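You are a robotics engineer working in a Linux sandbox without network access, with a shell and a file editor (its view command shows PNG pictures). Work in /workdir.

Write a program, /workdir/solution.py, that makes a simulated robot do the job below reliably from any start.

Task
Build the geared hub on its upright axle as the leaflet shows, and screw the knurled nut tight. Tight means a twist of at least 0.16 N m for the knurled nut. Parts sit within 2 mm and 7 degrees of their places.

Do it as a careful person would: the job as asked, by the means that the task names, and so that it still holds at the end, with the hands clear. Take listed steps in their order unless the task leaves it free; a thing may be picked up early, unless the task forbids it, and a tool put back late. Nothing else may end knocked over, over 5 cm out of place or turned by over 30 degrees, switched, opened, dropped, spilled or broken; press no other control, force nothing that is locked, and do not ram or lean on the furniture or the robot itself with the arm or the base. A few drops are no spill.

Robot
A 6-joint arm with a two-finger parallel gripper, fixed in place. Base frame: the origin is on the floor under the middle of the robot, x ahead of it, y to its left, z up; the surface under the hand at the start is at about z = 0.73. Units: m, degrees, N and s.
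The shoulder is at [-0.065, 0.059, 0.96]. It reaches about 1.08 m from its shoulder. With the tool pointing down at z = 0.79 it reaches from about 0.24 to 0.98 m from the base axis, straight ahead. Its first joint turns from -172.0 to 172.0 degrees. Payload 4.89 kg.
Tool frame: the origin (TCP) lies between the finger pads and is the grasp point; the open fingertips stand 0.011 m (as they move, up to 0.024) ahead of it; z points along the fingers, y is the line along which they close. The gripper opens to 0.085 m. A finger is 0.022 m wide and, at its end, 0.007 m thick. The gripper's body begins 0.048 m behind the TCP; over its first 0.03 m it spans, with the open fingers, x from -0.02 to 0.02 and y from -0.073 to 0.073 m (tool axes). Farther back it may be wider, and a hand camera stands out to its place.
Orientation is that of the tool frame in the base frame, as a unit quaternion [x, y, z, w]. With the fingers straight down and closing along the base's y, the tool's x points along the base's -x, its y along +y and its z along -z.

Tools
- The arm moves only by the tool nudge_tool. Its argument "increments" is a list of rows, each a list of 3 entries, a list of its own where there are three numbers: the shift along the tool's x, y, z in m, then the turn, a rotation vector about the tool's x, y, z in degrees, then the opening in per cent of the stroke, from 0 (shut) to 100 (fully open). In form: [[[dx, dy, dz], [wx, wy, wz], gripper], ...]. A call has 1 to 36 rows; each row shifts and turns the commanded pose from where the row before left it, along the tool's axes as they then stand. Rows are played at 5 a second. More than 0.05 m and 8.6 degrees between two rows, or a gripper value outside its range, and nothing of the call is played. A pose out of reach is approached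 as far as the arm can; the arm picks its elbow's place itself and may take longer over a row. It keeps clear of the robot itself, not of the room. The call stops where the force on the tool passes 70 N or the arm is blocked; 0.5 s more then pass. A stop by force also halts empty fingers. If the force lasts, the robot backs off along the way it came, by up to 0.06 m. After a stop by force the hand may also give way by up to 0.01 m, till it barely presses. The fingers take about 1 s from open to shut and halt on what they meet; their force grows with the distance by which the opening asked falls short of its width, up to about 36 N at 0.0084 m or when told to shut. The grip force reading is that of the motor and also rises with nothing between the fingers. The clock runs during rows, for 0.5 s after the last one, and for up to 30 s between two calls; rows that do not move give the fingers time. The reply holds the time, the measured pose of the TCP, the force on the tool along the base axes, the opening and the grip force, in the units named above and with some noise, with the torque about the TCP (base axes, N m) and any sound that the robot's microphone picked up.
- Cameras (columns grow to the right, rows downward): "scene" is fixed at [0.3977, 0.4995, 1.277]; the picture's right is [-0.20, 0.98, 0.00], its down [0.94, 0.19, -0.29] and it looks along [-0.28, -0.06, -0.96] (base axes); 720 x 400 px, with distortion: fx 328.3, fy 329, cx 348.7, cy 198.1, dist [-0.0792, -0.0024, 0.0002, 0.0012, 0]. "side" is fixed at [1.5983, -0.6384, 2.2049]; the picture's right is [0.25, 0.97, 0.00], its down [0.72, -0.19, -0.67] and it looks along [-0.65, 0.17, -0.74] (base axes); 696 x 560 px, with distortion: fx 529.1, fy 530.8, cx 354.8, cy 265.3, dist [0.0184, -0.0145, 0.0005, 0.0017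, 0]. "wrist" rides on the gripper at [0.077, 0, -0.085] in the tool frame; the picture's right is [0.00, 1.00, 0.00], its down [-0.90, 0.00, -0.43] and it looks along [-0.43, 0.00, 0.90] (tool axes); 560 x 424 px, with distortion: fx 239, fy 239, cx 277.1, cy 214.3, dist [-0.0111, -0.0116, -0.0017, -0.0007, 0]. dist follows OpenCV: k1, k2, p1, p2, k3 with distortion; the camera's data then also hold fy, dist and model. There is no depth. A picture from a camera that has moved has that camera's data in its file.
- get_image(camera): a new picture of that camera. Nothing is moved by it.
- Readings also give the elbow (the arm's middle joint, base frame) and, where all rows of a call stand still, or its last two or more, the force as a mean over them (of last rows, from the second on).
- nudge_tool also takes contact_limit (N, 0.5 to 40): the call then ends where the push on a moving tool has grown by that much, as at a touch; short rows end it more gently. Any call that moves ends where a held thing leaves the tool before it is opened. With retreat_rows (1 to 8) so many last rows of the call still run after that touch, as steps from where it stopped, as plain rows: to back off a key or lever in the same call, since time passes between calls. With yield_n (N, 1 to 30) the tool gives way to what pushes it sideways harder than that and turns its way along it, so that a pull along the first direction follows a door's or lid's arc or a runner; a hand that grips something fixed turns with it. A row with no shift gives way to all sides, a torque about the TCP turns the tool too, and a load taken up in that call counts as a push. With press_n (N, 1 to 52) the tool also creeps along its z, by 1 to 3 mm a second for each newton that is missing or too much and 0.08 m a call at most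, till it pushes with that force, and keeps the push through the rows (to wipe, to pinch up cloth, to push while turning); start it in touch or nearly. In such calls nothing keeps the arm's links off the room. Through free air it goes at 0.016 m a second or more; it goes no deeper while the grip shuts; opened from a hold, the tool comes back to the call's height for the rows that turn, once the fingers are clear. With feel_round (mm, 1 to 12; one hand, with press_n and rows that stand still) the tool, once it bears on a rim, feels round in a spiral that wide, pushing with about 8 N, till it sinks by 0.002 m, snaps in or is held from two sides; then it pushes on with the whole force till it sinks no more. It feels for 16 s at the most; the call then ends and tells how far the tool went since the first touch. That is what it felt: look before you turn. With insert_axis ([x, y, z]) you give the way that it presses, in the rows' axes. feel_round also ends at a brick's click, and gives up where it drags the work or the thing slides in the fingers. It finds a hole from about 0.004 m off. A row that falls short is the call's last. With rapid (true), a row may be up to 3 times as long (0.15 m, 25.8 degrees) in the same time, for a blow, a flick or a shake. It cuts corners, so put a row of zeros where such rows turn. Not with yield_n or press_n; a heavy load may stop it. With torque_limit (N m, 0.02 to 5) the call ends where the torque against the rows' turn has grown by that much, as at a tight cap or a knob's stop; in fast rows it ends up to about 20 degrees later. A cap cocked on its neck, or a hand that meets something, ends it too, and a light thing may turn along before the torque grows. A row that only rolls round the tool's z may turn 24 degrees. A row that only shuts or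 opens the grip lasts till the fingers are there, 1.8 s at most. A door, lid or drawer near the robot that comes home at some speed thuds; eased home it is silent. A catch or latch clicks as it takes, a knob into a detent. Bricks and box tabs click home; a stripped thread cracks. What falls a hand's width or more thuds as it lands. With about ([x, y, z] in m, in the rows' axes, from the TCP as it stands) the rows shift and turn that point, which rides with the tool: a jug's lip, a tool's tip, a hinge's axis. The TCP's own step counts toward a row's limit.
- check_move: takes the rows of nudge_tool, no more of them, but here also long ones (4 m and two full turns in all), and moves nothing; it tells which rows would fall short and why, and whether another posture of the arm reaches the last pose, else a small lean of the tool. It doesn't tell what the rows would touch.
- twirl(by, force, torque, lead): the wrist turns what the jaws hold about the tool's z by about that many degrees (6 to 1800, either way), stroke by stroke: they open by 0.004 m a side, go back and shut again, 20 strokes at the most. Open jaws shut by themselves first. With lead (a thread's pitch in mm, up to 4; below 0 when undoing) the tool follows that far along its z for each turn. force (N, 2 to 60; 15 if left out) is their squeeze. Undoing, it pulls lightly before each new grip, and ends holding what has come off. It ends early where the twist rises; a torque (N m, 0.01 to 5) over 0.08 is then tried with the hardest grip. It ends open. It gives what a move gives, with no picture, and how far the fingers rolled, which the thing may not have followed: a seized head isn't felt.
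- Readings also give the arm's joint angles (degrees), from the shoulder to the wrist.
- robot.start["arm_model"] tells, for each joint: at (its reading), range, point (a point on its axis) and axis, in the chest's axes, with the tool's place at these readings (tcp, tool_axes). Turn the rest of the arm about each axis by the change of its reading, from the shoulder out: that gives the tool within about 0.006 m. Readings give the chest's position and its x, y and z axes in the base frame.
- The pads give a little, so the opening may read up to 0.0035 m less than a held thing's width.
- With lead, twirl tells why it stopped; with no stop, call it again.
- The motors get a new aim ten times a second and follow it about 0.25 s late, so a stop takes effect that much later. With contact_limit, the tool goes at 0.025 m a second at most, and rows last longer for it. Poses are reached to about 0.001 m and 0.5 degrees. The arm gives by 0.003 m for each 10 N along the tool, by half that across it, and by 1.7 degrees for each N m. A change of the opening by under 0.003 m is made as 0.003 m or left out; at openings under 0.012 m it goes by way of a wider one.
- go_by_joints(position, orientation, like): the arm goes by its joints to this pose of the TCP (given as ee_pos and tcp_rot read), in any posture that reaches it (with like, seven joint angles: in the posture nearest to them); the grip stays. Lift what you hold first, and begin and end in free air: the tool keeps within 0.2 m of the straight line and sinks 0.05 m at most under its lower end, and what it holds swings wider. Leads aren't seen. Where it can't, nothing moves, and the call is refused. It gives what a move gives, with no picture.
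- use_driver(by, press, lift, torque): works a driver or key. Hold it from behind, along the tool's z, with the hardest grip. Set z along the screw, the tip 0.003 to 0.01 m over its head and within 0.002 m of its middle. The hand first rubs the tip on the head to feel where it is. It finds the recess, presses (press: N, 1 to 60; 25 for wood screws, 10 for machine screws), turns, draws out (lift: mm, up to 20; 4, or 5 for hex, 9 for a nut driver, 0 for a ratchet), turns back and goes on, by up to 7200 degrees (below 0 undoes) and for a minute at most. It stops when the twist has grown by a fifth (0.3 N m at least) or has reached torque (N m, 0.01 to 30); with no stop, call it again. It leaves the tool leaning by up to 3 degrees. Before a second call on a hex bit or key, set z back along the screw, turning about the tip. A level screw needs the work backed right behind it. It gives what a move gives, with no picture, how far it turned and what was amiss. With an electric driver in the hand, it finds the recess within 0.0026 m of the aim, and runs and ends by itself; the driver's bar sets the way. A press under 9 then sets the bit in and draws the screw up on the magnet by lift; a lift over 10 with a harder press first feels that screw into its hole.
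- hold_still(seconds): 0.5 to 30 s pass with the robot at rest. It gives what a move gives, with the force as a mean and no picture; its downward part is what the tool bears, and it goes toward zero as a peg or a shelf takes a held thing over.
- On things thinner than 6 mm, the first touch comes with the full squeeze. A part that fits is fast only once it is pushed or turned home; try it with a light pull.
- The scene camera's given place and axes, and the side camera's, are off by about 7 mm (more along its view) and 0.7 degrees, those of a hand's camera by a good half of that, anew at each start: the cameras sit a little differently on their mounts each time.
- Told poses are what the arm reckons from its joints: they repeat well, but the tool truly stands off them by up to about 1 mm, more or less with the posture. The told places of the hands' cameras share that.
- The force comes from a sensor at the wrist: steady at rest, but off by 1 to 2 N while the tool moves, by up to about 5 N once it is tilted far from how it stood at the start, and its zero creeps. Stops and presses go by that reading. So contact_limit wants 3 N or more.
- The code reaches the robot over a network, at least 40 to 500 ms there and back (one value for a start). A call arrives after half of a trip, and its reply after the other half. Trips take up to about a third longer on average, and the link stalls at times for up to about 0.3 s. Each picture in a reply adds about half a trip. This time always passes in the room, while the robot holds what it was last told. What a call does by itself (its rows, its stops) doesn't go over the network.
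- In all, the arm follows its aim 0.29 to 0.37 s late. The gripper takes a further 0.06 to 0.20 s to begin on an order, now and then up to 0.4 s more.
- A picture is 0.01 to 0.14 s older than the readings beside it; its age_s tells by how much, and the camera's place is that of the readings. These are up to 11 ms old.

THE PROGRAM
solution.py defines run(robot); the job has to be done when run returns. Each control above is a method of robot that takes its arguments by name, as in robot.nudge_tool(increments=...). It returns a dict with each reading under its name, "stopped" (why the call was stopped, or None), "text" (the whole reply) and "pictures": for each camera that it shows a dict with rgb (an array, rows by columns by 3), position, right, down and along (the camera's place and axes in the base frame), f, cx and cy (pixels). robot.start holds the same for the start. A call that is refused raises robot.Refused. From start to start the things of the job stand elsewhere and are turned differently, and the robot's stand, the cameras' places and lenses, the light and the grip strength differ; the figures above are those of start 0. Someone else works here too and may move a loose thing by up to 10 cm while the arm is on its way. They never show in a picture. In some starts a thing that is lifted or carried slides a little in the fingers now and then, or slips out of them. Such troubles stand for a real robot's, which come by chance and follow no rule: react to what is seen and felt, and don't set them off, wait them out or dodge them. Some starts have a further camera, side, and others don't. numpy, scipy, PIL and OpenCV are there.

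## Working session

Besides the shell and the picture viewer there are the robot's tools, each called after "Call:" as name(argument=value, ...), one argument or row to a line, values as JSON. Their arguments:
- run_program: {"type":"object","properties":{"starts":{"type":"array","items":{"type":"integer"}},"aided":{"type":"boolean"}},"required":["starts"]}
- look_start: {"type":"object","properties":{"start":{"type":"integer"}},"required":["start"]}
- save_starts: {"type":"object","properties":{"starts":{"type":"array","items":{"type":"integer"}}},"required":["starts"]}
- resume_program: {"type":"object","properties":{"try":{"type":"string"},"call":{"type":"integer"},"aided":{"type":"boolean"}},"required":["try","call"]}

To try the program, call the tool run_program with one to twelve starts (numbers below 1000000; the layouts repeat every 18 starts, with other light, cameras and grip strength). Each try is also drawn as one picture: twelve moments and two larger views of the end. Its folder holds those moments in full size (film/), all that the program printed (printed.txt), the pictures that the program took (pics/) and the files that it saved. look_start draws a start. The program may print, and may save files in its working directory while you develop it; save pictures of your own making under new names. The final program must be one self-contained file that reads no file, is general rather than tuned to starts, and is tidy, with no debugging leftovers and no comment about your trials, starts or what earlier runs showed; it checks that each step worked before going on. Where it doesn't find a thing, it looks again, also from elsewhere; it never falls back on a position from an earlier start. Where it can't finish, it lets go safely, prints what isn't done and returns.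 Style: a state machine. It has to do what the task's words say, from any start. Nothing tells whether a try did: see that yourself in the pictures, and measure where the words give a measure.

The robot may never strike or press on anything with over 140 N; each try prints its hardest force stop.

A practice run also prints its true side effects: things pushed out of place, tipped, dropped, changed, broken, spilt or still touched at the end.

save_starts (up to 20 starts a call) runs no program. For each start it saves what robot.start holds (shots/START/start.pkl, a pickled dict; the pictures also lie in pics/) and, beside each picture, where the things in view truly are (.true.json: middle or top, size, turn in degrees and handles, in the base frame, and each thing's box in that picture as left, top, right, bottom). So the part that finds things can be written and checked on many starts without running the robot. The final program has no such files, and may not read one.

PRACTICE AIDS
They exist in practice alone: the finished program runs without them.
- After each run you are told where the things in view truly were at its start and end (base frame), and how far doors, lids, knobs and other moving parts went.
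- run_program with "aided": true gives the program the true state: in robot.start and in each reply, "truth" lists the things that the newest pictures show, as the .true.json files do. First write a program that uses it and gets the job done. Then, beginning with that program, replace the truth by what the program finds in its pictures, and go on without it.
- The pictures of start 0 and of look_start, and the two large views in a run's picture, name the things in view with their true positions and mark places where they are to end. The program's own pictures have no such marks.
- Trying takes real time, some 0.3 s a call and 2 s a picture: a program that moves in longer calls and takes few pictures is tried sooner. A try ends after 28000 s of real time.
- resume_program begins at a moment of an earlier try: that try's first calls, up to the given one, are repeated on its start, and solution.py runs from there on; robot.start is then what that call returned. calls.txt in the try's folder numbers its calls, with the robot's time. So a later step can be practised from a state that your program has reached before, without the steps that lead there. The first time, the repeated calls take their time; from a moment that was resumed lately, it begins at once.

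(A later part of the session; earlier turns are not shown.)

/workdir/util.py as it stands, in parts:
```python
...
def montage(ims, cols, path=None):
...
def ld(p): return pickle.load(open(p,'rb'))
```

```bash
cd /workdir && cat util.py vis0.py cal0.py && ls runs runs/015_start0
```

```text
import cv2, numpy as np, json, glob, pickle
def montage(ims, cols, path=None):
    h=max(i.shape[0] for i in ims); w=max(i.shape[1] for i in ims)
    rows=(len(ims)+cols-1)//cols
    M=np.zeros((rows*h,cols*w,3),np.uint8)
    for k,i in enumerate(ims):
        if i.ndim==2: i=np.dstack([i]*3)
        M[k//cols*h:k//cols*h+i.shape[0],k%cols*w:k%cols*w+i.shape[1]]=i
    if path: cv2.imwrite(path,M)
    return M
def proj(c,P):
    P=np.asarray(P,float); sh=P.shape[:-1]; P=P.reshape(-1,3)-c['position']
    Q=np.stack([P@c['right'],P@c['down'],P@c['along']],-1)
    K=np.array([[c['f'],0,c['cx']],[0,c['fy'],c['cy']],[0,0,1]])
    return cv2.projectPoints(Q,np.zeros(3),np.zeros(3),K,np.array(c['dist'],float))[0].reshape(*sh,2)
def crop(c,P,half,size=320,flip=True,gamma=1.0):
    u,v=proj(c,P); s=size/(2*half)
    M=np.array([[s,0,size/2-s*u],[0,s,size/2-s*v]])
    im=cv2.warpAffine(c['rgb'][...,::-1].copy(),M,(size,size),flags=cv2.INTER_CUBIC)
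    if gamma!=1: im=(255*(im/255.)**gamma).astype('u1')
    return cv2.rotate(im,cv2.ROTATE_180) if flip else im
def ld(p): return pickle.load(open(p,'rb'))
import numpy as np, cv2
from scipy.spatial.transform import Rotation as Rot
def rotvec(w): return Rot.from_rotvec(w).as_matrix()
class View:
    def __init__(s,pic,mount=np.zeros(6)):
        s.pic=pic
        u,_,vt=np.linalg.svd(np.column_stack([pic['right'],pic['down'],pic['along']])); s.R0=u@vt
        s.p0=np.array(pic['position'],float); s.set_mount(mount)
        s.f=np.array([pic['f'],pic.get('fy',pic['f'])]); s.c=np.array([pic['cx'],pic['cy']]); s.dist=np.array(pic.get('dist',np.zeros(5)),float)
        rgb=pic['rgb'].astype('f4'); r,g,b=rgb[...,0],rgb[...,1],rgb[...,2]
        s.img=np.dstack([(r+g+b)/3,(r-b),(r+b)/2-g])
    def set_mount(s,m):
        s.p=s.p0+s.R0@m[:3]; s.R=s.R0@rotvec(m[3:])
    def project(s,P):
        Q=(P-s.p)@s.R; z=np.maximum(Q[...,2],1e-3); x=Q[...,0]/z; y=Q[...,1]/z
        k1,k2,p1,p2,k3=s.dist; r2=np.minimum(x*x+y*y,2.5); k=1+r2*(k1+r2*(k2+r2*k3))
        return np.stack([x*k+2*p1*x*y+p2*(r2+2*x*x),y*k+p1*(r2+2*y*y)+2*p2*x*y],-1)*s.f+s.c
    def ray(s,uv):
        K=np.array([[s.f[0],0,s.c[0]],[0,s.f[1],s.c[1]],[0,0,1]]); uv=np.asarray(uv,float)
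        xy=cv2.undistortPoints(uv.reshape(-1,1,2),K,s.dist).reshape(-1,2)
        d=np.c_[xy,np.ones(len(xy))]@s.R.T; return (d/np.linalg.norm(d,axis=1,keepdims=True)).reshape(*uv.shape[:-1],3)
    def sample(s,uv,img=None):
        img=s.img if img is None else img
        m=uv.reshape(-1,uv.shape[-2],2).astype('f4')
        o=cv2.remap(img,m[...,0],m[...,1],cv2.INTER_CUBIC,borderMode=cv2.BORDER_REPLICATE)
        return o.reshape(uv.shape[:-1]+img.shape[2:])
    def line(s,P,T):
        uv=s.project(P); t=s.project(P+1e-4*T)-uv; t/=np.linalg.norm(t,axis=-1,keepdims=True)+1e-12
        return uv,np.stack([t[...,1],-t[...,0]],-1)
def search(view,uv,n,reach,img=None):
    off=np.arange(-reach-1,reach+1.01,0.5); t=np.stack([-n[:,1],n[:,0]],-1)
    base=uv[:,None]+off[None,:,None]*n[:,None]
    prof=sum(view.sample(base+k*t[:,None],img) for k in(-1,0,1))/3
    if prof.ndim==2: prof=prof[...,None]
    g=np.linalg.norm(prof[:,2:]-prof[:,:-2],axis=-1); off=off[1:-1]
    peak=(g[:,1:-1]>=g[:,:-2])&(g[:,1:-1]>g[:,2:])
    sc=np.where(peak,g[:,1:-1]*np.exp(-0.5*(off[1:-1]/reach)**2),0); k=sc.argmax(1)+1; i=np.arange(len(k))
    a,b,c=g[i,k-1],g[i,k],g[i,k+1]
    d=off[k]+0.25*(a-c)/np.minimum(a-2*b+c,-1e-6)
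    h,w=view.img.shape[:2]
    ok=(sc.max(1)>0)&(uv[:,0]>4)&(uv[:,0]<w-5)&(uv[:,1]>4)&(uv[:,1]<h-5)
    return d,np.where(ok,b,0)
from util import *; from vis0 import *
import sys
from scipy.optimize import least_squares
np.set_printoptions(precision=2,suppress=True,linewidth=200)
V=[View(ld(f'runs/007_start7/cal{k}.pkl')) for k in range(10)]
def model(x,v):
    v.set_mount(x[:6]); o=np.array([x[6],x[7],0]); Rz=rotvec([0,0,x[8]]); zt=x[9]; L,W=x[10],x[11]
    cam=Rz.T@(v.p-o); P=[];T=[];I=[]
    for k,(n,t,d,h) in enumerate((([1,0,0],[0,1,0],L,W),([-1,0,0],[0,1,0],L,W),([0,1,0],[1,0,0],W,L),([0,-1,0],[1,0,0],W,L))):
        n=np.array(n,float);t=np.array(t,float)
        s=np.linspace(-.9,.9,30)[:,None]*h
        P.append(n*d+s*t+[0,0,zt]);T.append(np.tile(t,(30,1)));I+= [k if cam@n<d else -1]*30
    c=cam[:2]-x[13:15];D=np.linalg.norm(c)
    for sg in(-1,1):
        r=x[12];a=np.arctan2(c[1],c[0])+sg*np.arccos(min(r/D,1))
        z=np.linspace(.80,.838,20);P.append(np.c_[np.full(20,x[13]+r*np.cos(a)),np.full(20,x[14]+r*np.sin(a)),z]);T.append(np.tile([0,0,1.],(20,1)));I+=[4+(sg>0) if D>0.04 else -1]*20
    P=np.vstack(P)@Rz.T+o;T=np.vstack(T)@Rz.T
    return *v.line(P,T),np.array(I)
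x=np.r_[np.zeros(6),.255,.66,0,.752,.075,.05,.005,0,0]
sig=np.r_[[.004]*3,[.008]*3,.01,.01,.01,.01,.001,.001,.001,1e-6,1e-6];x0=x.copy()
for reach in(12,8,4,2,2):
    M=[]
    for v in V:
        uv,n,I=model(x,v);d,g=search(v,uv,n,reach);ok=(g>6)&(I>=0)&(uv[:,1]<255+200*(abs(uv[:,0]-280)<70));M.append((uv+d[:,None]*n,n,ok,I))
    def res(y): return np.concatenate([((model(y,v)[0]-q)*n).sum(1)[ok] for v,(q,n,ok,I) in zip(V,M)]+[(y-x0)/sig*.3])
    x=least_squares(res,x,x_scale=sig,loss='cauchy',f_scale=reach/6).x
    print(reach,x[:3]*1e3,np.degrees(x[3:6]),x[6:8]*1e3,np.degrees(x[8]),x[9:]*1e3,np.median(abs(res(x))))
for v,(q,n,ok,I) in zip(V,M):
    r=((model(x,v)[0]-q)*n).sum(1); R=Rot.from_quat(v.pic['tcp_rot']).as_matrix()
    print(np.array([np.median(r[ok&(I==k)]) if (ok&(I==k)).sum()>3 else np.nan for k in range(6)]),1e3*(v.p0-v.pic['ee_pos']-R@[.077,0,-.0843]))
np.save('cal7.npy',x)
ims=[]
for k in (9,8):
    v=V[k];v.set_mount(x[:6]); o=np.array([x[6],x[7],0]); e=(v.p-o)*[1,1,0];e/=np.linalg.norm(e);t=np.cross([0,0,1],e)
    u,z=np.meshgrid(np.arange(-.02,.02,1/8000),np.arange(.865,.745,-1/8000))
    im=v.sample(v.project(o+u[...,None]*t+z[...,None]*[0,0,1.]),v.pic['rgb'][...,::-1].copy()); im=(255*(im/255)**.6).astype('u1')
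    for zz in range(745,866,5): y=(865-zz)*8; cv2.line(im,(0,y),(60,y),(0,0,255),1); cv2.putText(im,str(zz),(0,y-2),0,.4,(0,0,255),1)
    for uu in range(-20,21,5): cv2.line(im,((uu+20)*8,940),((uu+20)*8,960),(0,0,255),1)
    ims.append(im)
montage(ims,2,'t.png')
runs:
002_start8
003_start0
004_start0
005_start0
007_start7
008_start7
009_start7
010_start7
011_start7
012_start7
013_start7
014_start7
015_start0
015_start2
015_start8
015_start9

runs/015_start0:
cal0.pkl
cal1.pkl
cal2.pkl
cal3.pkl
cal4.pkl
calls.txt
ex03.pkl
ex09.pkl
film
film.png
first0.pkl
first1.pkl
hi00.pkl
hi01.pkl
hi02.pkl
hi03.pkl
hi04.pkl
hi05.pkl
hi06.pkl
hi07.pkl
hi08.pkl
hi09.pkl
hi10.pkl
hi11.pkl
items.pkl
lo00.pkl
lo01.pkl
lo02.pkl
lo03.pkl
lo04.pkl
lo05.pkl
lo06.pkl
lo07.pkl
lo08.pkl
lo09.pkl
lo10.pkl
lo11.pkl
pics
printed.txt
solution.py
sur0.pkl
sur1.pkl
sur2.pkl
sur3.pkl
sur4.pkl
sur5.pkl
sur6.pkl
sur7.pkl
```

Call:
run_program(
  starts=[1,3,4,5,6,10,11],
  aided=true,
)

```text
start 1: the program ran to its end; ended at 106 s after 92 calls; force stops 0; side effects: none; picture: runs/016_start1/film.png
truly, at the start (base frame, m): red bearing middle [0.175, 0.695, 0.753], turned 0.0 degrees; planet cage middle [0.337, 0.681, 0.749], turned 99.0 degrees; planet pin middle [0.43, 0.685, 0.754], turned 0.0 degrees; planet gear middle [0.636, 0.622, 0.735], turned -176.0 degrees; planet pin middle [0.48, 0.685, 0.754], turned 0.0 degrees; planet gear middle [0.426, 0.811, 0.747], turned 166.0 degrees; planet pin middle [0.53, 0.685, 0.754], turned 0.0 degrees; cage plate middle [0.175, 0.785, 0.753], turned 0.0 degrees; gear ring middle [0.061, 0.7, 0.754], turned 117.0 degrees; cross clutch middle [0.175, 0.88, 0.753], turned 0.0 degrees; hub shell middle [0.038, 0.882, 0.769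], turned -78.0 degrees; blue bearing middle [0.25, 0.899, 0.746], turned -125.0 degrees; dust cover middle [0.505, 0.84, 0.753], turned 0.0 degrees; axle sleeve middle [0.605, 0.786, 0.746], turned -9.0 degrees; knurled nut middle [0.408, 0.929, 0.747], turned -57.0 degrees; hub gear parts board middle [0.305, 0.79, 0.741], turned 0.0 degrees
truly, at the end (base frame, m): red bearing middle [0.175, 0.695, 0.753], turned 0.0 degrees; planet cage middle [0.337, 0.681, 0.749], turned 99.0 degrees; cage plate middle [0.175, 0.785, 0.753], turned 0.0 degrees; gear ring middle [0.061, 0.7, 0.754], turned 117.0 degrees; cross clutch middle [0.175, 0.88, 0.753], turned 0.0 degrees; hub shell middle [0.038, 0.882, 0.769], turned -78.0 degrees; blue bearing middle [0.25, 0.899, 0.746], turned -125.0 degrees; dust cover middle [0.505, 0.84, 0.753], turned 0.0 degrees; knurled nut middle [0.408, 0.929, 0.747], turned -57.0 degrees; blue nipple driver middle [-0.19, 0.808, 0.796], turned 0.0 degrees; driver holder middle [-0.19, 0.81, 0.753], turned 0.0 degrees; hub gear leaflet middle [0.252, 1.093, 0.863], turned -2.0 degrees; hub axle middle [0.305, 0.81, 0.799], turned 0.0 degrees; hub gear parts board middle [0.305, 0.79, 0.741], turned 0.0 degrees; guard plate middle [0.125, 0.785, 0.56], turned 0.0 degrees; plug rack middle [-0.23, 0.685, 0.741], turned 0.0 degrees

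start 3: the program ran to its end; ended at 102 s after 92 calls; force stops 0; side effects: none; picture: runs/016_start3/film.png
truly, at the start (base frame, m): red bearing middle [0.075, 0.595, 0.753], turned 0.0 degrees; planet cage middle [-0.116, 0.582, 0.749], turned 87.0 degrees; planet pin middle [0.33, 0.585, 0.754], turned 0.0 degrees; planet gear middle [0.478, 0.844, 0.747], turned 119.0 degrees; planet pin middle [0.38, 0.585, 0.754], turned 0.0 degrees; planet gear middle [0.358, 0.677, 0.747], turned 34.0 degrees; planet pin middle [0.43, 0.585, 0.754], turned 0.0 degrees; planet gear middle [0.263, 0.553, 0.747], turned -5.0 degrees; planet gear middle [0.536, 0.663, 0.747], turned -44.0 degrees; cage plate middle [0.075, 0.685, 0.753], turned 0.0 degrees; gear ring middle [0.003, 0.608, 0.754], turned 29.0 degrees; cross clutch middle [0.075, 0.78, 0.753], turned 0.0 degrees; hub shell middle [-0.131, 0.709, 0.769], turned -19.0 degrees; blue bearing middle [0.453, 0.521, 0.734], turned -38.0 degrees; dust cover middle [0.405, 0.74, 0.753], turned 0.0 degrees; axle sleeve middle [0.539, 0.807, 0.746], turned 0.0 degrees
truly, at the end (base frame, m): red bearing middle [0.075, 0.595, 0.753], turned 0.0 degrees; planet cage middle [-0.116, 0.582, 0.749], turned 87.0 degrees; planet gear middle [0.478, 0.844, 0.747], turned 119.0 degrees; planet gear middle [0.358, 0.677, 0.747], turned 34.0 degrees; planet gear middle [0.263, 0.553, 0.747], turned -5.0 degrees; planet gear middle [0.536, 0.663, 0.747], turned -44.0 degrees; cage plate middle [0.075, 0.685, 0.753], turned 0.0 degrees; gear ring middle [0.003, 0.608, 0.754], turned 29.0 degrees; cross clutch middle [0.075, 0.78, 0.753], turned 0.0 degrees; hub shell middle [-0.131, 0.709, 0.769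], turned -19.0 degrees; blue bearing middle [0.453, 0.521, 0.734], turned -38.0 degrees; dust cover middle [0.405, 0.74, 0.753], turned 0.0 degrees; axle sleeve middle [0.539, 0.807, 0.746], turned 0.0 degrees; knurled nut middle [0.318, 0.834, 0.747], turned -96.0 degrees; blue nipple driver middle [-0.29, 0.708, 0.796], turned 0.0 degrees; driver holder middle [-0.29, 0.71, 0.753], turned 0.0 degrees

start 4: the program ran to its end; ended at 105 s after 94 calls; force stops 0; side effects: none; picture: runs/016_start4/film.png
truly, at the start (base frame, m): red bearing middle [0.025, 0.595, 0.753], turned 0.0 degrees; planet cage middle [-0.091, 0.524, 0.745], turned 42.0 degrees; planet gear middle [0.111, 0.548, 0.747], turned -53.0 degrees; planet gear middle [0.389, 0.626, 0.747], turned 82.0 degrees; planet gear middle [0.404, 0.838, 0.747], turned 30.0 degrees; planet gear middle [0.452, 0.775, 0.747], turned 24.0 degrees; cage plate middle [0.025, 0.685, 0.753], turned 0.0 degrees; gear ring middle [-0.05, 0.743, 0.754], turned 85.0 degrees; cross clutch middle [0.025, 0.78, 0.753], turned 0.0 degrees; hub shell middle [-0.151, 0.709, 0.769], turned 47.0 degrees; blue bearing middle [0.148, 0.799, 0.746], turned -86.0 degrees; dust cover middle [0.355, 0.74, 0.753], turned 0.0 degrees; axle sleeve middle [0.501, 0.654, 0.746], turned 58.0 degrees; knurled nut middle [0.032, 0.736, 0.747], turned -85.0 degrees; rim plug middle [-0.326, 0.567, 0.752], turned 0.0 degrees; rim plug middle [-0.326, 0.603, 0.752], turned 0.0 degrees
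truly, at the end (base frame, m): red bearing middle [0.025, 0.595, 0.753], turned 0.0 degrees; planet cage middle [-0.091, 0.524, 0.745], turned 42.0 degrees; planet gear middle [0.389, 0.626, 0.747], turned 82.0 degrees; planet gear middle [0.404, 0.838, 0.747], turned 30.0 degrees; planet gear middle [0.452, 0.775, 0.747], turned 24.0 degrees; cage plate middle [0.025, 0.685, 0.753], turned 0.0 degrees; gear ring middle [-0.05, 0.743, 0.754], turned 85.0 degrees; cross clutch middle [0.025, 0.78, 0.753], turned 0.0 degrees; hub shell middle [-0.151, 0.709, 0.769], turned 47.0 degrees; blue bearing middle [0.148, 0.799, 0.746], turned -86.0 degrees; dust cover middle [0.355, 0.74, 0.753], turned 0.0 degrees; axle sleeve middle [0.501, 0.654, 0.746], turned 58.0 degrees; knurled nut middle [0.032, 0.736, 0.747], turned -85.0 degrees; blue nipple driver middle [-0.34, 0.708, 0.796], turned 0.0 degrees; driver holder middle [-0.34, 0.71, 0.753], turned 0.0 degrees; rim plug middle [-0.326, 0.603, 0.752], turned 0.0 degrees

start 5: the program ran to its end; ended at 98 s after 96 calls; force stops 0; side effects: none; picture: runs/016_start5/film.png
truly, at the start (base frame, m): red bearing middle [0.075, 0.595, 0.753], turned 0.0 degrees; planet cage middle [-0.018, 0.53, 0.747], turned 107.0 degrees; planet gear middle [0.417, 0.562, 0.747], turned 96.0 degrees; planet gear middle [0.309, 0.525, 0.735], turned -60.0 degrees; planet gear middle [0.592, 0.632, 0.747], turned 52.0 degrees; cage plate middle [0.075, 0.685, 0.753], turned 0.0 degrees; gear ring middle [-0.209, 0.701, 0.75], turned 177.0 degrees; cross clutch middle [0.075, 0.78, 0.753], turned 0.0 degrees; hub shell middle [-0.068, 0.732, 0.769], turned -63.0 degrees; blue bearing middle [0.346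, 0.827, 0.746], turned -22.0 degrees; dust cover middle [0.405, 0.74, 0.753], turned 0.0 degrees; axle sleeve middle [0.578, 0.582, 0.746], turned 138.0 degrees; knurled nut middle [0.214, 0.593, 0.747], turned -142.0 degrees; rim plug middle [-0.276, 0.567, 0.752], turned 0.0 degrees; rim plug middle [-0.276, 0.603, 0.752], turned 0.0 degrees; blue nipple driver middle [-0.29, 0.708, 0.796], turned 0.0 degrees
truly, at the end (base frame, m): red bearing middle [0.075, 0.595, 0.753], turned 0.0 degrees; planet cage middle [-0.018, 0.53, 0.747], turned 107.0 degrees; planet gear middle [0.417, 0.562, 0.747], turned 96.0 degrees; planet gear middle [0.309, 0.525, 0.735], turned -60.0 degrees; planet gear middle [0.592, 0.632, 0.747], turned 52.0 degrees; cage plate middle [0.075, 0.685, 0.753], turned 0.0 degrees; gear ring middle [-0.209, 0.701, 0.75], turned 177.0 degrees; cross clutch middle [0.075, 0.78, 0.753], turned 0.0 degrees; hub shell middle [-0.068, 0.732, 0.769], turned -63.0 degrees; blue bearing middle [0.346, 0.827, 0.746], turned -22.0 degrees; dust cover middle [0.405, 0.74, 0.753], turned 0.0 degrees; axle sleeve middle [0.578, 0.582, 0.746], turned 138.0 degrees; knurled nut middle [0.214, 0.593, 0.747], turned -142.0 degrees; blue nipple driver middle [-0.29, 0.708, 0.796], turned 0.0 degrees; driver holder middle [-0.29, 0.71, 0.753], turned 0.0 degrees; rim plug middle [-0.276, 0.603, 0.752], turned 0.0 degrees

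start 6: the program ran to its end; ended at 106 s after 96 calls; force stops 0; side effects: none; picture: runs/016_start6/film.png
truly, at the start (base frame, m): red bearing middle [0.125, 0.545, 0.753], turned 0.0 degrees; planet cage middle [-0.049, 0.597, 0.749], turned 45.0 degrees; planet pin middle [0.38, 0.535, 0.754], turned 0.0 degrees; planet gear middle [0.484, 0.754, 0.747], turned -56.0 degrees; planet pin middle [0.43, 0.535, 0.754], turned 0.0 degrees; planet gear middle [0.486, 0.61, 0.747], turned -77.0 degrees; planet pin middle [0.48, 0.535, 0.754], turned 0.0 degrees; planet gear middle [0.268, 0.486, 0.747], turned 118.0 degrees; planet gear middle [0.63, 0.65, 0.747], turned -180.0 degrees; cage plate middle [0.125, 0.635, 0.753], turned 0.0 degrees; gear ring middle [0.091, 0.477, 0.752], turned 98.0 degrees; cross clutch middle [0.125, 0.73, 0.753], turned 0.0 degrees; hub shell middle [-0.12, 0.743, 0.769], turned -178.0 degrees; blue bearing middle [0.366, 0.474, 0.74], turned 65.0 degrees; dust cover middle [0.455, 0.69, 0.753], turned 0.0 degrees; axle sleeve middle [0.577, 0.756, 0.746], turned 92.0 degrees
truly, at the end (base frame, m): red bearing middle [0.125, 0.545, 0.753], turned 0.0 degrees; planet cage middle [-0.049, 0.597, 0.749], turned 45.0 degrees; planet gear middle [0.484, 0.754, 0.747], turned -56.0 degrees; planet gear middle [0.486, 0.61, 0.747], turned -77.0 degrees; planet gear middle [0.268, 0.486, 0.747], turned 118.0 degrees; planet gear middle [0.63, 0.65, 0.747], turned -180.0 degrees; cage plate middle [0.125, 0.635, 0.753], turned 0.0 degrees; gear ring middle [0.091, 0.477, 0.752], turned 98.0 degrees; cross clutch middle [0.125, 0.73, 0.753], turned 0.0 degrees; hub shell middle [-0.12, 0.743, 0.769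], turned -178.0 degrees; blue bearing middle [0.366, 0.474, 0.74], turned 65.0 degrees; dust cover middle [0.455, 0.69, 0.753], turned 0.0 degrees; axle sleeve middle [0.577, 0.756, 0.746], turned 92.0 degrees; knurled nut middle [0.304, 0.76, 0.747], turned -61.0 degrees; blue nipple driver middle [-0.24, 0.658, 0.796], turned 0.0 degrees; driver holder middle [-0.24, 0.66, 0.753], turned 0.0 degrees

start 10: the program ran to its end; ended at 101 s after 94 calls; force stops 0; side effects: none; picture: runs/016_start10/film.png
truly, at the start (base frame, m): red bearing middle [0.125, 0.495, 0.753], turned 0.0 degrees; planet cage middle [-0.005, 0.704, 0.749], turned 152.0 degrees; planet gear middle [0.53, 0.423, 0.735], turned 148.0 degrees; planet gear middle [0.375, 0.587, 0.747], turned 123.0 degrees; planet gear middle [0.266, 0.444, 0.747], turned -91.0 degrees; planet gear middle [0.597, 0.613, 0.747], turned -167.0 degrees; cage plate middle [0.125, 0.585, 0.753], turned 0.0 degrees; gear ring middle [-0.064, 0.462, 0.754], turned -77.0 degrees; cross clutch middle [0.125, 0.68, 0.753], turned 0.0 degrees; hub shell middle [-0.138, 0.598, 0.769], turned -116.0 degrees; blue bearing middle [0.611, 0.428, 0.741], turned 166.0 degrees; dust cover middle [0.455, 0.64, 0.753], turned 0.0 degrees; axle sleeve middle [0.535, 0.724, 0.746], turned 5.0 degrees; knurled nut middle [0.193, 0.724, 0.747], turned 176.0 degrees; hub axle middle [0.255, 0.61, 0.799], turned 0.0 degrees; hub gear parts board middle [0.255, 0.59, 0.741], turned 0.0 degrees
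truly, at the end (base frame, m): red bearing middle [0.125, 0.495, 0.753], turned 0.0 degrees; planet cage middle [-0.005, 0.704, 0.749], turned 152.0 degrees; planet gear middle [0.53, 0.423, 0.735], turned 148.0 degrees; planet gear middle [0.375, 0.587, 0.747], turned 123.0 degrees; planet gear middle [0.266, 0.444, 0.747], turned -91.0 degrees; planet gear middle [0.597, 0.613, 0.747], turned -167.0 degrees; cage plate middle [0.125, 0.585, 0.753], turned 0.0 degrees; gear ring middle [-0.064, 0.462, 0.754], turned -77.0 degrees; cross clutch middle [0.125, 0.68, 0.753], turned 0.0 degrees; hub shell middle [-0.138, 0.598, 0.769], turned -116.0 degrees; blue bearing middle [0.611, 0.428, 0.741], turned 166.0 degrees; dust cover middle [0.455, 0.64, 0.753], turned 0.0 degrees; axle sleeve middle [0.535, 0.724, 0.746], turned 5.0 degrees; knurled nut middle [0.193, 0.724, 0.747], turned 176.0 degrees; blue nipple driver middle [-0.24, 0.608, 0.796], turned 0.0 degrees; driver holder middle [-0.24, 0.61, 0.753], turned 0.0 degrees

start 11: the program ran to its end; ended at 88 s after 92 calls; force stops 0; side effects: none; picture: runs/016_start11/film.png
truly, at the start (base frame, m): red bearing middle [0.075, 0.545, 0.753], turned 0.0 degrees; planet cage middle [0.232, 0.515, 0.749], turned -15.0 degrees; planet gear middle [0.055, 0.59, 0.747], turned -76.0 degrees; planet gear middle [0.173, 0.763, 0.747], turned 58.0 degrees; planet gear middle [0.524, 0.464, 0.735], turned 151.0 degrees; planet gear middle [0.561, 0.616, 0.747], turned 136.0 degrees; cage plate middle [0.075, 0.635, 0.753], turned 0.0 degrees; gear ring middle [-0.109, 0.775, 0.754], turned -48.0 degrees; cross clutch middle [0.075, 0.73, 0.753], turned 0.0 degrees; hub shell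 middle [-0.139, 0.613, 0.769], turned 92.0 degrees; blue bearing middle [0.281, 0.783, 0.746], turned 30.0 degrees; dust cover middle [0.405, 0.69, 0.753], turned 0.0 degrees; axle sleeve middle [0.563, 0.693, 0.746], turned -174.0 degrees; knurled nut middle [0.389, 0.638, 0.747], turned 47.0 degrees; hub axle middle [0.205, 0.66, 0.799], turned 0.0 degrees; hub gear parts board middle [0.205, 0.64, 0.741], turned 0.0 degrees
truly, at the end (base frame, m): red bearing middle [0.075, 0.545, 0.753], turned 0.0 degrees; planet cage middle [0.232, 0.515, 0.749], turned -15.0 degrees; planet gear middle [0.055, 0.59, 0.747], turned -76.0 degrees; planet gear middle [0.173, 0.763, 0.747], turned 58.0 degrees; cage plate middle [0.075, 0.635, 0.753], turned 0.0 degrees; gear ring middle [-0.109, 0.775, 0.754], turned -48.0 degrees; cross clutch middle [0.075, 0.73, 0.753], turned 0.0 degrees; hub shell middle [-0.139, 0.613, 0.769], turned 92.0 degrees; blue bearing middle [0.281, 0.783, 0.746], turned 30.0 degrees; dust cover middle [0.405, 0.69, 0.753], turned 0.0 degrees; knurled nut middle [0.389, 0.638, 0.747], turned 47.0 degrees; blue nipple driver middle [-0.29, 0.658, 0.796], turned 0.0 degrees; rim plug middle [-0.276, 0.553, 0.752], turned 0.0 degrees; rim plug middle [-0.276, 0.517, 0.752], turned 0.0 degrees; driver holder middle [-0.29, 0.66, 0.753], turned 0.0 degrees; rim plug middle [-0.312, 0.553, 0.752], turned 0.0 degrees
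```

Call:
run_program(
  starts=[7,12,13,14,15,16,17],
  aided=true,
)

```text
start 7: the program ran to its end; ended at 102 s after 92 calls; force stops 0; side effects: none; picture: runs/017_start7/film.png
truly, at the start (base frame, m): red bearing middle [0.125, 0.545, 0.753], turned 0.0 degrees; planet cage middle [0.032, 0.581, 0.749], turned 136.0 degrees; planet gear middle [0.342, 0.503, 0.747], turned -17.0 degrees; planet gear middle [0.371, 0.774, 0.747], turned 17.0 degrees; planet gear middle [0.396, 0.731, 0.747], turned 127.0 degrees; planet gear middle [0.583, 0.554, 0.747], turned -68.0 degrees; cage plate middle [0.125, 0.635, 0.753], turned 0.0 degrees; gear ring middle [0.27, 0.511, 0.754], turned -151.0 degrees; cross clutch middle [0.125, 0.73, 0.753], turned 0.0 degrees; hub shell middle [-0.084, 0.645, 0.769], turned 146.0 degrees; blue bearing middle [0.432, 0.622, 0.746], turned -87.0 degrees; dust cover middle [0.455, 0.69, 0.753], turned 0.0 degrees; axle sleeve middle [0.61, 0.712, 0.746], turned -69.0 degrees; knurled nut middle [0.459, 0.495, 0.747], turned -6.0 degrees; hub axle middle [0.255, 0.66, 0.799], turned 0.0 degrees; hub gear parts board middle [0.255, 0.64, 0.741], turned 0.0 degrees
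truly, at the end (base frame, m): red bearing middle [0.125, 0.545, 0.753], turned 0.0 degrees; planet cage middle [0.032, 0.581, 0.749], turned 136.0 degrees; cage plate middle [0.125, 0.635, 0.753], turned 0.0 degrees; gear ring middle [0.27, 0.511, 0.754], turned -151.0 degrees; cross clutch middle [0.125, 0.73, 0.753], turned 0.0 degrees; hub shell middle [-0.084, 0.645, 0.769], turned 146.0 degrees; blue bearing middle [0.432, 0.622, 0.746], turned -87.0 degrees; dust cover middle [0.455, 0.69, 0.753], turned 0.0 degrees; knurled nut middle [0.459, 0.495, 0.747], turned -6.0 degrees; blue nipple driver middle [-0.24, 0.658, 0.796], turned 0.0 degrees; driver holder middle [-0.24, 0.66, 0.753], turned 0.0 degrees; rim plug middle [-0.226, 0.553, 0.752], turned 0.0 degrees; rim plug middle [-0.226, 0.517, 0.752], turned 0.0 degrees; rim plug middle [-0.262, 0.553, 0.752], turned 0.0 degrees; rim plug middle [-0.262, 0.517, 0.752], turned 0.0 degrees; rim plug middle [-0.298, 0.553, 0.752], turned 0.0 degrees

start 12: the program ran to its end; ended at 93 s after 94 calls; force stops 0; side effects: none; picture: runs/017_start12/film.png
truly, at the start (base frame, m): red bearing middle [0.125, 0.545, 0.753], turned 0.0 degrees; planet cage middle [-0.094, 0.583, 0.749], turned 150.0 degrees; planet gear middle [0.082, 0.498, 0.747], turned -165.0 degrees; planet gear middle [0.241, 0.791, 0.747], turned 65.0 degrees; planet gear middle [0.519, 0.48, 0.738], turned -1.0 degrees; planet gear middle [0.518, 0.677, 0.747], turned -31.0 degrees; cage plate middle [0.125, 0.635, 0.753], turned 0.0 degrees; gear ring middle [-0.002, 0.557, 0.754], turned -87.0 degrees; cross clutch middle [0.125, 0.73, 0.753], turned 0.0 degrees; hub shell middle [-0.102, 0.701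, 0.769], turned -157.0 degrees; blue bearing middle [0.218, 0.497, 0.746], turned 71.0 degrees; dust cover middle [0.455, 0.69, 0.753], turned 0.0 degrees; axle sleeve middle [0.63, 0.643, 0.746], turned -176.0 degrees; knurled nut middle [0.148, 0.782, 0.747], turned 53.0 degrees; blue nipple driver middle [-0.24, 0.658, 0.796], turned 0.0 degrees; rim plug middle [-0.226, 0.553, 0.752], turned 0.0 degrees
truly, at the end (base frame, m): red bearing middle [0.125, 0.545, 0.753], turned 0.0 degrees; planet cage middle [-0.094, 0.583, 0.749], turned 150.0 degrees; planet gear middle [0.082, 0.498, 0.747], turned -165.0 degrees; planet gear middle [0.241, 0.791, 0.747], turned 65.0 degrees; planet gear middle [0.519, 0.48, 0.738], turned -1.0 degrees; planet gear middle [0.518, 0.677, 0.747], turned -31.0 degrees; cage plate middle [0.125, 0.635, 0.753], turned 0.0 degrees; gear ring middle [-0.002, 0.557, 0.754], turned -87.0 degrees; cross clutch middle [0.125, 0.73, 0.753], turned 0.0 degrees; hub shell middle [-0.102, 0.701, 0.769], turned -157.0 degrees; blue bearing middle [0.218, 0.497, 0.746], turned 71.0 degrees; dust cover middle [0.455, 0.69, 0.753], turned 0.0 degrees; axle sleeve middle [0.63, 0.643, 0.746], turned -176.0 degrees; knurled nut middle [0.148, 0.782, 0.747], turned 53.0 degrees; blue nipple driver middle [-0.24, 0.658, 0.796], turned 0.0 degrees; driver holder middle [-0.24, 0.66, 0.753], turned 0.0 degrees

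start 13: the program ran to its end; ended at 80 s after 92 calls; force stops 0; side effects: none; picture: runs/017_start13/film.png
truly, at the start (base frame, m): red bearing middle [0.332, 0.368, 0.753], turned -45.0 degrees; planet cage middle [0.392, 0.527, 0.749], turned -46.0 degrees; planet gear middle [0.636, 0.212, 0.747], turned 59.0 degrees; planet gear middle [0.733, 0.294, 0.747], turned -84.0 degrees; planet gear middle [0.636, 0.397, 0.747], turned -131.0 degrees; planet gear middle [0.753, 0.196, 0.747], turned 70.0 degrees; cage plate middle [0.396, 0.431, 0.753], turned -45.0 degrees; gear ring middle [0.36, 0.637, 0.754], turned -78.0 degrees; cross clutch middle [0.463, 0.499, 0.753], turned -45.0 degrees; hub shell middle [0.229, 0.605, 0.769], turned -105.0 degrees; blue bearing middle [0.572, 0.438, 0.746], turned -19.0 degrees; dust cover middle [0.668, 0.237, 0.753], turned -45.0 degrees; axle sleeve middle [0.808, 0.187, 0.746], turned -5.0 degrees; knurled nut middle [0.787, 0.264, 0.747], turned 25.0 degrees; hub axle middle [0.506, 0.357, 0.799], turned -45.0 degrees; hub gear parts board middle [0.491, 0.343, 0.741], turned -45.0 degrees
truly, at the end (base frame, m): red bearing middle [0.332, 0.368, 0.753], turned -45.0 degrees; planet cage middle [0.392, 0.527, 0.749], turned -46.0 degrees; planet gear middle [0.636, 0.212, 0.747], turned 59.0 degrees; planet gear middle [0.753, 0.196, 0.747], turned 70.0 degrees; cage plate middle [0.396, 0.431, 0.753], turned -45.0 degrees; gear ring middle [0.36, 0.637, 0.754], turned -78.0 degrees; cross clutch middle [0.463, 0.499, 0.753], turned -45.0 degrees; hub shell middle [0.229, 0.605, 0.769], turned -105.0 degrees; blue bearing middle [0.572, 0.438, 0.746], turned -19.0 degrees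; dust cover middle [0.668, 0.237, 0.753], turned -45.0 degrees; axle sleeve middle [0.808, 0.187, 0.746], turned -5.0 degrees; knurled nut middle [0.787, 0.264, 0.747], turned 25.0 degrees; blue nipple driver middle [0.154, 0.706, 0.796], turned -45.0 degrees; driver holder middle [0.156, 0.707, 0.753], turned -45.0 degrees; rim plug middle [0.09, 0.622, 0.752], turned -45.0 degrees; rim plug middle [0.064, 0.596, 0.752], turned -45.0 degrees

start 14: the program ran to its end; ended at 94 s after 92 calls; force stops 0; side effects: none; picture: runs/017_start14/film.png
truly, at the start (base frame, m): red bearing middle [0.125, 0.595, 0.753], turned 0.0 degrees; planet cage middle [0.055, 0.578, 0.749], turned 41.0 degrees; planet pin middle [0.38, 0.585, 0.754], turned 0.0 degrees; planet gear middle [0.203, 0.797, 0.747], turned -168.0 degrees; planet pin middle [0.43, 0.585, 0.754], turned 0.0 degrees; planet gear middle [0.302, 0.804, 0.747], turned 170.0 degrees; planet pin middle [0.48, 0.585, 0.754], turned 0.0 degrees; planet gear middle [0.46, 0.557, 0.747], turned -74.0 degrees; planet pin middle [0.53, 0.585, 0.754], turned 0.0 degrees; planet gear middle [0.595, 0.57, 0.747], turned -5.0 degrees; cage plate middle [0.125, 0.685, 0.753], turned 0.0 degrees; gear ring middle [0.252, 0.576, 0.754], turned 110.0 degrees; cross clutch middle [0.125, 0.78, 0.753], turned 0.0 degrees; hub shell middle [0.005, 0.674, 0.769], turned 171.0 degrees; blue bearing middle [0.052, 0.805, 0.746], turned -18.0 degrees; dust cover middle [0.455, 0.74, 0.753], turned 0.0 degrees
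truly, at the end (base frame, m): red bearing middle [0.125, 0.595, 0.753], turned 0.0 degrees; planet cage middle [0.055, 0.578, 0.749], turned 41.0 degrees; planet gear middle [0.203, 0.797, 0.747], turned -168.0 degrees; planet gear middle [0.302, 0.804, 0.747], turned 170.0 degrees; planet gear middle [0.46, 0.557, 0.747], turned -74.0 degrees; planet gear middle [0.595, 0.57, 0.747], turned -5.0 degrees; cage plate middle [0.125, 0.685, 0.753], turned 0.0 degrees; gear ring middle [0.252, 0.576, 0.754], turned 110.0 degrees; cross clutch middle [0.125, 0.78, 0.753], turned 0.0 degrees; hub shell middle [0.005, 0.674, 0.769], turned 171.0 degrees; blue bearing middle [0.052, 0.805, 0.746], turned -18.0 degrees; dust cover middle [0.455, 0.74, 0.753], turned 0.0 degrees; knurled nut middle [0.396, 0.719, 0.747], turned 113.0 degrees; blue nipple driver middle [-0.24, 0.708, 0.796], turned 0.0 degrees; rim plug middle [-0.226, 0.603, 0.752], turned 0.0 degrees; hub axle middle [0.255, 0.71, 0.799], turned 0.0 degrees

start 15: the program ran to its end; ended at 85 s after 92 calls; force stops 0; side effects: none; picture: runs/017_start15/film.png
truly, at the start (base frame, m): red bearing middle [0.125, 0.595, 0.753], turned 0.0 degrees; planet cage middle [-0.057, 0.648, 0.749], turned 139.0 degrees; planet pin middle [0.38, 0.585, 0.754], turned 0.0 degrees; planet gear middle [0.399, 0.521, 0.735], turned -36.0 degrees; planet pin middle [0.43, 0.585, 0.754], turned 0.0 degrees; planet gear middle [0.435, 0.51, 0.735], turned 77.0 degrees; planet pin middle [0.48, 0.585, 0.754], turned 0.0 degrees; planet gear middle [0.327, 0.546, 0.747], turned 117.0 degrees; planet pin middle [0.53, 0.585, 0.754], turned 0.0 degrees; planet gear middle [0.637, 0.651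, 0.747], turned 143.0 degrees; cage plate middle [0.125, 0.685, 0.753], turned 0.0 degrees; gear ring middle [0.053, 0.556, 0.754], turned -51.0 degrees; cross clutch middle [0.125, 0.78, 0.753], turned 0.0 degrees; hub shell middle [-0.143, 0.795, 0.769], turned 15.0 degrees; blue bearing middle [0.439, 0.647, 0.746], turned -74.0 degrees; dust cover middle [0.455, 0.74, 0.753], turned 0.0 degrees
truly, at the end (base frame, m): red bearing middle [0.125, 0.595, 0.753], turned 0.0 degrees; planet cage middle [-0.057, 0.648, 0.749], turned 139.0 degrees; planet gear middle [0.399, 0.521, 0.735], turned -36.0 degrees; planet gear middle [0.435, 0.51, 0.735], turned 77.0 degrees; planet gear middle [0.327, 0.546, 0.747], turned 117.0 degrees; planet gear middle [0.637, 0.651, 0.747], turned 143.0 degrees; cage plate middle [0.125, 0.685, 0.753], turned 0.0 degrees; gear ring middle [0.053, 0.556, 0.754], turned -51.0 degrees; cross clutch middle [0.125, 0.78, 0.753], turned 0.0 degrees; hub shell middle [-0.143, 0.795, 0.769], turned 15.0 degrees; blue bearing middle [0.439, 0.647, 0.746], turned -74.0 degrees; dust cover middle [0.455, 0.74, 0.753], turned 0.0 degrees; axle sleeve middle [0.623, 0.732, 0.746], turned -90.0 degrees; knurled nut middle [0.36, 0.671, 0.747], turned 156.0 degrees; blue nipple driver middle [-0.24, 0.708, 0.796], turned 0.0 degrees; driver holder middle [-0.24, 0.71, 0.753], turned 0.0 degrees

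start 16: the program ran to its end; ended at 90 s after 92 calls; force stops 0; side effects: none; picture: runs/017_start16/film.png
truly, at the start (base frame, m): red bearing middle [0.438, 0.474, 0.753], turned -45.0 degrees; planet cage middle [0.487, 0.721, 0.749], turned 88.0 degrees; planet gear middle [0.442, 0.527, 0.747], turned -58.0 degrees; planet gear middle [0.732, 0.48, 0.747], turned 138.0 degrees; planet gear middle [0.723, 0.521, 0.747], turned 165.0 degrees; planet gear middle [0.888, 0.263, 0.747], turned -136.0 degrees; cage plate middle [0.502, 0.537, 0.753], turned -45.0 degrees; gear ring middle [0.289, 0.622, 0.754], turned 104.0 degrees; cross clutch middle [0.569, 0.605, 0.753], turned -45.0 degrees; hub shell middle [0.329, 0.723, 0.769], turned -62.0 degrees; blue bearing middle [0.769, 0.432, 0.746], turned -39.0 degrees; dust cover middle [0.774, 0.343, 0.753], turned -45.0 degrees; axle sleeve middle [0.905, 0.298, 0.746], turned 80.0 degrees; knurled nut middle [0.811, 0.384, 0.747], turned 64.0 degrees; hub gear parts board middle [0.598, 0.449, 0.741], turned -45.0 degrees; hub axle middle [0.612, 0.463, 0.799], turned -45.0 degrees
truly, at the end (base frame, m): red bearing middle [0.438, 0.474, 0.753], turned -45.0 degrees; planet cage middle [0.487, 0.721, 0.749], turned 88.0 degrees; planet gear middle [0.442, 0.527, 0.747], turned -58.0 degrees; planet gear middle [0.807, 0.261, 0.747], turned -138.0 degrees; cage plate middle [0.502, 0.537, 0.753], turned -45.0 degrees; gear ring middle [0.289, 0.622, 0.754], turned 104.0 degrees; cross clutch middle [0.569, 0.605, 0.753], turned -45.0 degrees; hub shell middle [0.329, 0.723, 0.769], turned -62.0 degrees; blue bearing middle [0.769, 0.432, 0.746], turned -39.0 degrees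; dust cover middle [0.774, 0.343, 0.753], turned -45.0 degrees; axle sleeve middle [0.905, 0.298, 0.746], turned 80.0 degrees; knurled nut middle [0.811, 0.384, 0.747], turned 64.0 degrees; blue nipple driver middle [0.26, 0.812, 0.796], turned -45.0 degrees; driver holder middle [0.262, 0.813, 0.753], turned -45.0 degrees; rim plug middle [0.196, 0.728, 0.752], turned -45.0 degrees; rim plug middle [0.17, 0.702, 0.752], turned -45.0 degrees

start 17: the program ran to its end; ended at 112 s after 94 calls; force stops 0; side effects: none; picture: runs/017_start17/film.png
truly, at the start (base frame, m): red bearing middle [0.175, 0.595, 0.753], turned 0.0 degrees; planet cage middle [0.035, 0.854, 0.746], turned 19.0 degrees; planet gear middle [0.53, 0.552, 0.747], turned -12.0 degrees; planet gear middle [0.614, 0.54, 0.747], turned -46.0 degrees; planet gear middle [0.358, 0.835, 0.747], turned 56.0 degrees; planet gear middle [0.565, 0.685, 0.747], turned 167.0 degrees; cage plate middle [0.175, 0.685, 0.753], turned 0.0 degrees; gear ring middle [0.241, 0.819, 0.754], turned -6.0 degrees; cross clutch middle [0.175, 0.78, 0.753], turned 0.0 degrees; hub shell middle [-0.067, 0.769, 0.769], turned 159.0 degrees; blue bearing middle [0.402, 0.53, 0.742], turned -10.0 degrees; dust cover middle [0.505, 0.74, 0.753], turned 0.0 degrees; axle sleeve middle [0.642, 0.672, 0.746], turned 156.0 degrees; knurled nut middle [0.415, 0.83, 0.747], turned -85.0 degrees
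truly, at the end (base frame, m): red bearing middle [0.175, 0.595, 0.753], turned 0.0 degrees; planet cage middle [0.035, 0.854, 0.746], turned 19.0 degrees; planet gear middle [0.53, 0.552, 0.747], turned -12.0 degrees; planet gear middle [0.614, 0.54, 0.747], turned -46.0 degrees; planet gear middle [0.358, 0.835, 0.747], turned 56.0 degrees; planet gear middle [0.565, 0.685, 0.747], turned 167.0 degrees; cage plate middle [0.175, 0.685, 0.753], turned 0.0 degrees; gear ring middle [0.241, 0.819, 0.754], turned -6.0 degrees; cross clutch middle [0.175, 0.78, 0.753], turned 0.0 degrees; hub shell middle [-0.067, 0.769, 0.769], turned 159.0 degrees; blue bearing middle [0.402, 0.53, 0.742], turned -10.0 degrees; dust cover middle [0.505, 0.74, 0.753], turned 0.0 degrees; axle sleeve middle [0.642, 0.672, 0.746], turned 156.0 degrees; knurled nut middle [0.415, 0.83, 0.747], turned -85.0 degrees; blue nipple driver middle [-0.19, 0.708, 0.796], turned 0.0 degrees; driver holder middle [-0.19, 0.71, 0.753], turned 0.0 degrees
```

```bash
cd /workdir && mkdir -p data && for d in runs/015_* runs/016_* runs/017_*; do n=${d##*start}; ln -sfn ../$d data/$n; done; ls data
python3 -c "
from util import *
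ims=[ld(f'data/0/sur{k}.pkl')['rgb'][...,::-1] for k in range(8)]+[ld('data/0/first0.pkl')['rgb'][...,::-1]]
montage(ims,3,'t.png')
ims=[ld(f'data/0/cal{k}.pkl')['rgb'][...,::-1] for k in range(5)]+[ld('data/0/first1.pkl')['rgb'][...,::-1]]
montage(ims,3,'m0.png')
"
```

```text
0
1
10
11
12
13
14
15
16
17
2
3
4
5
6
7
8
9
```

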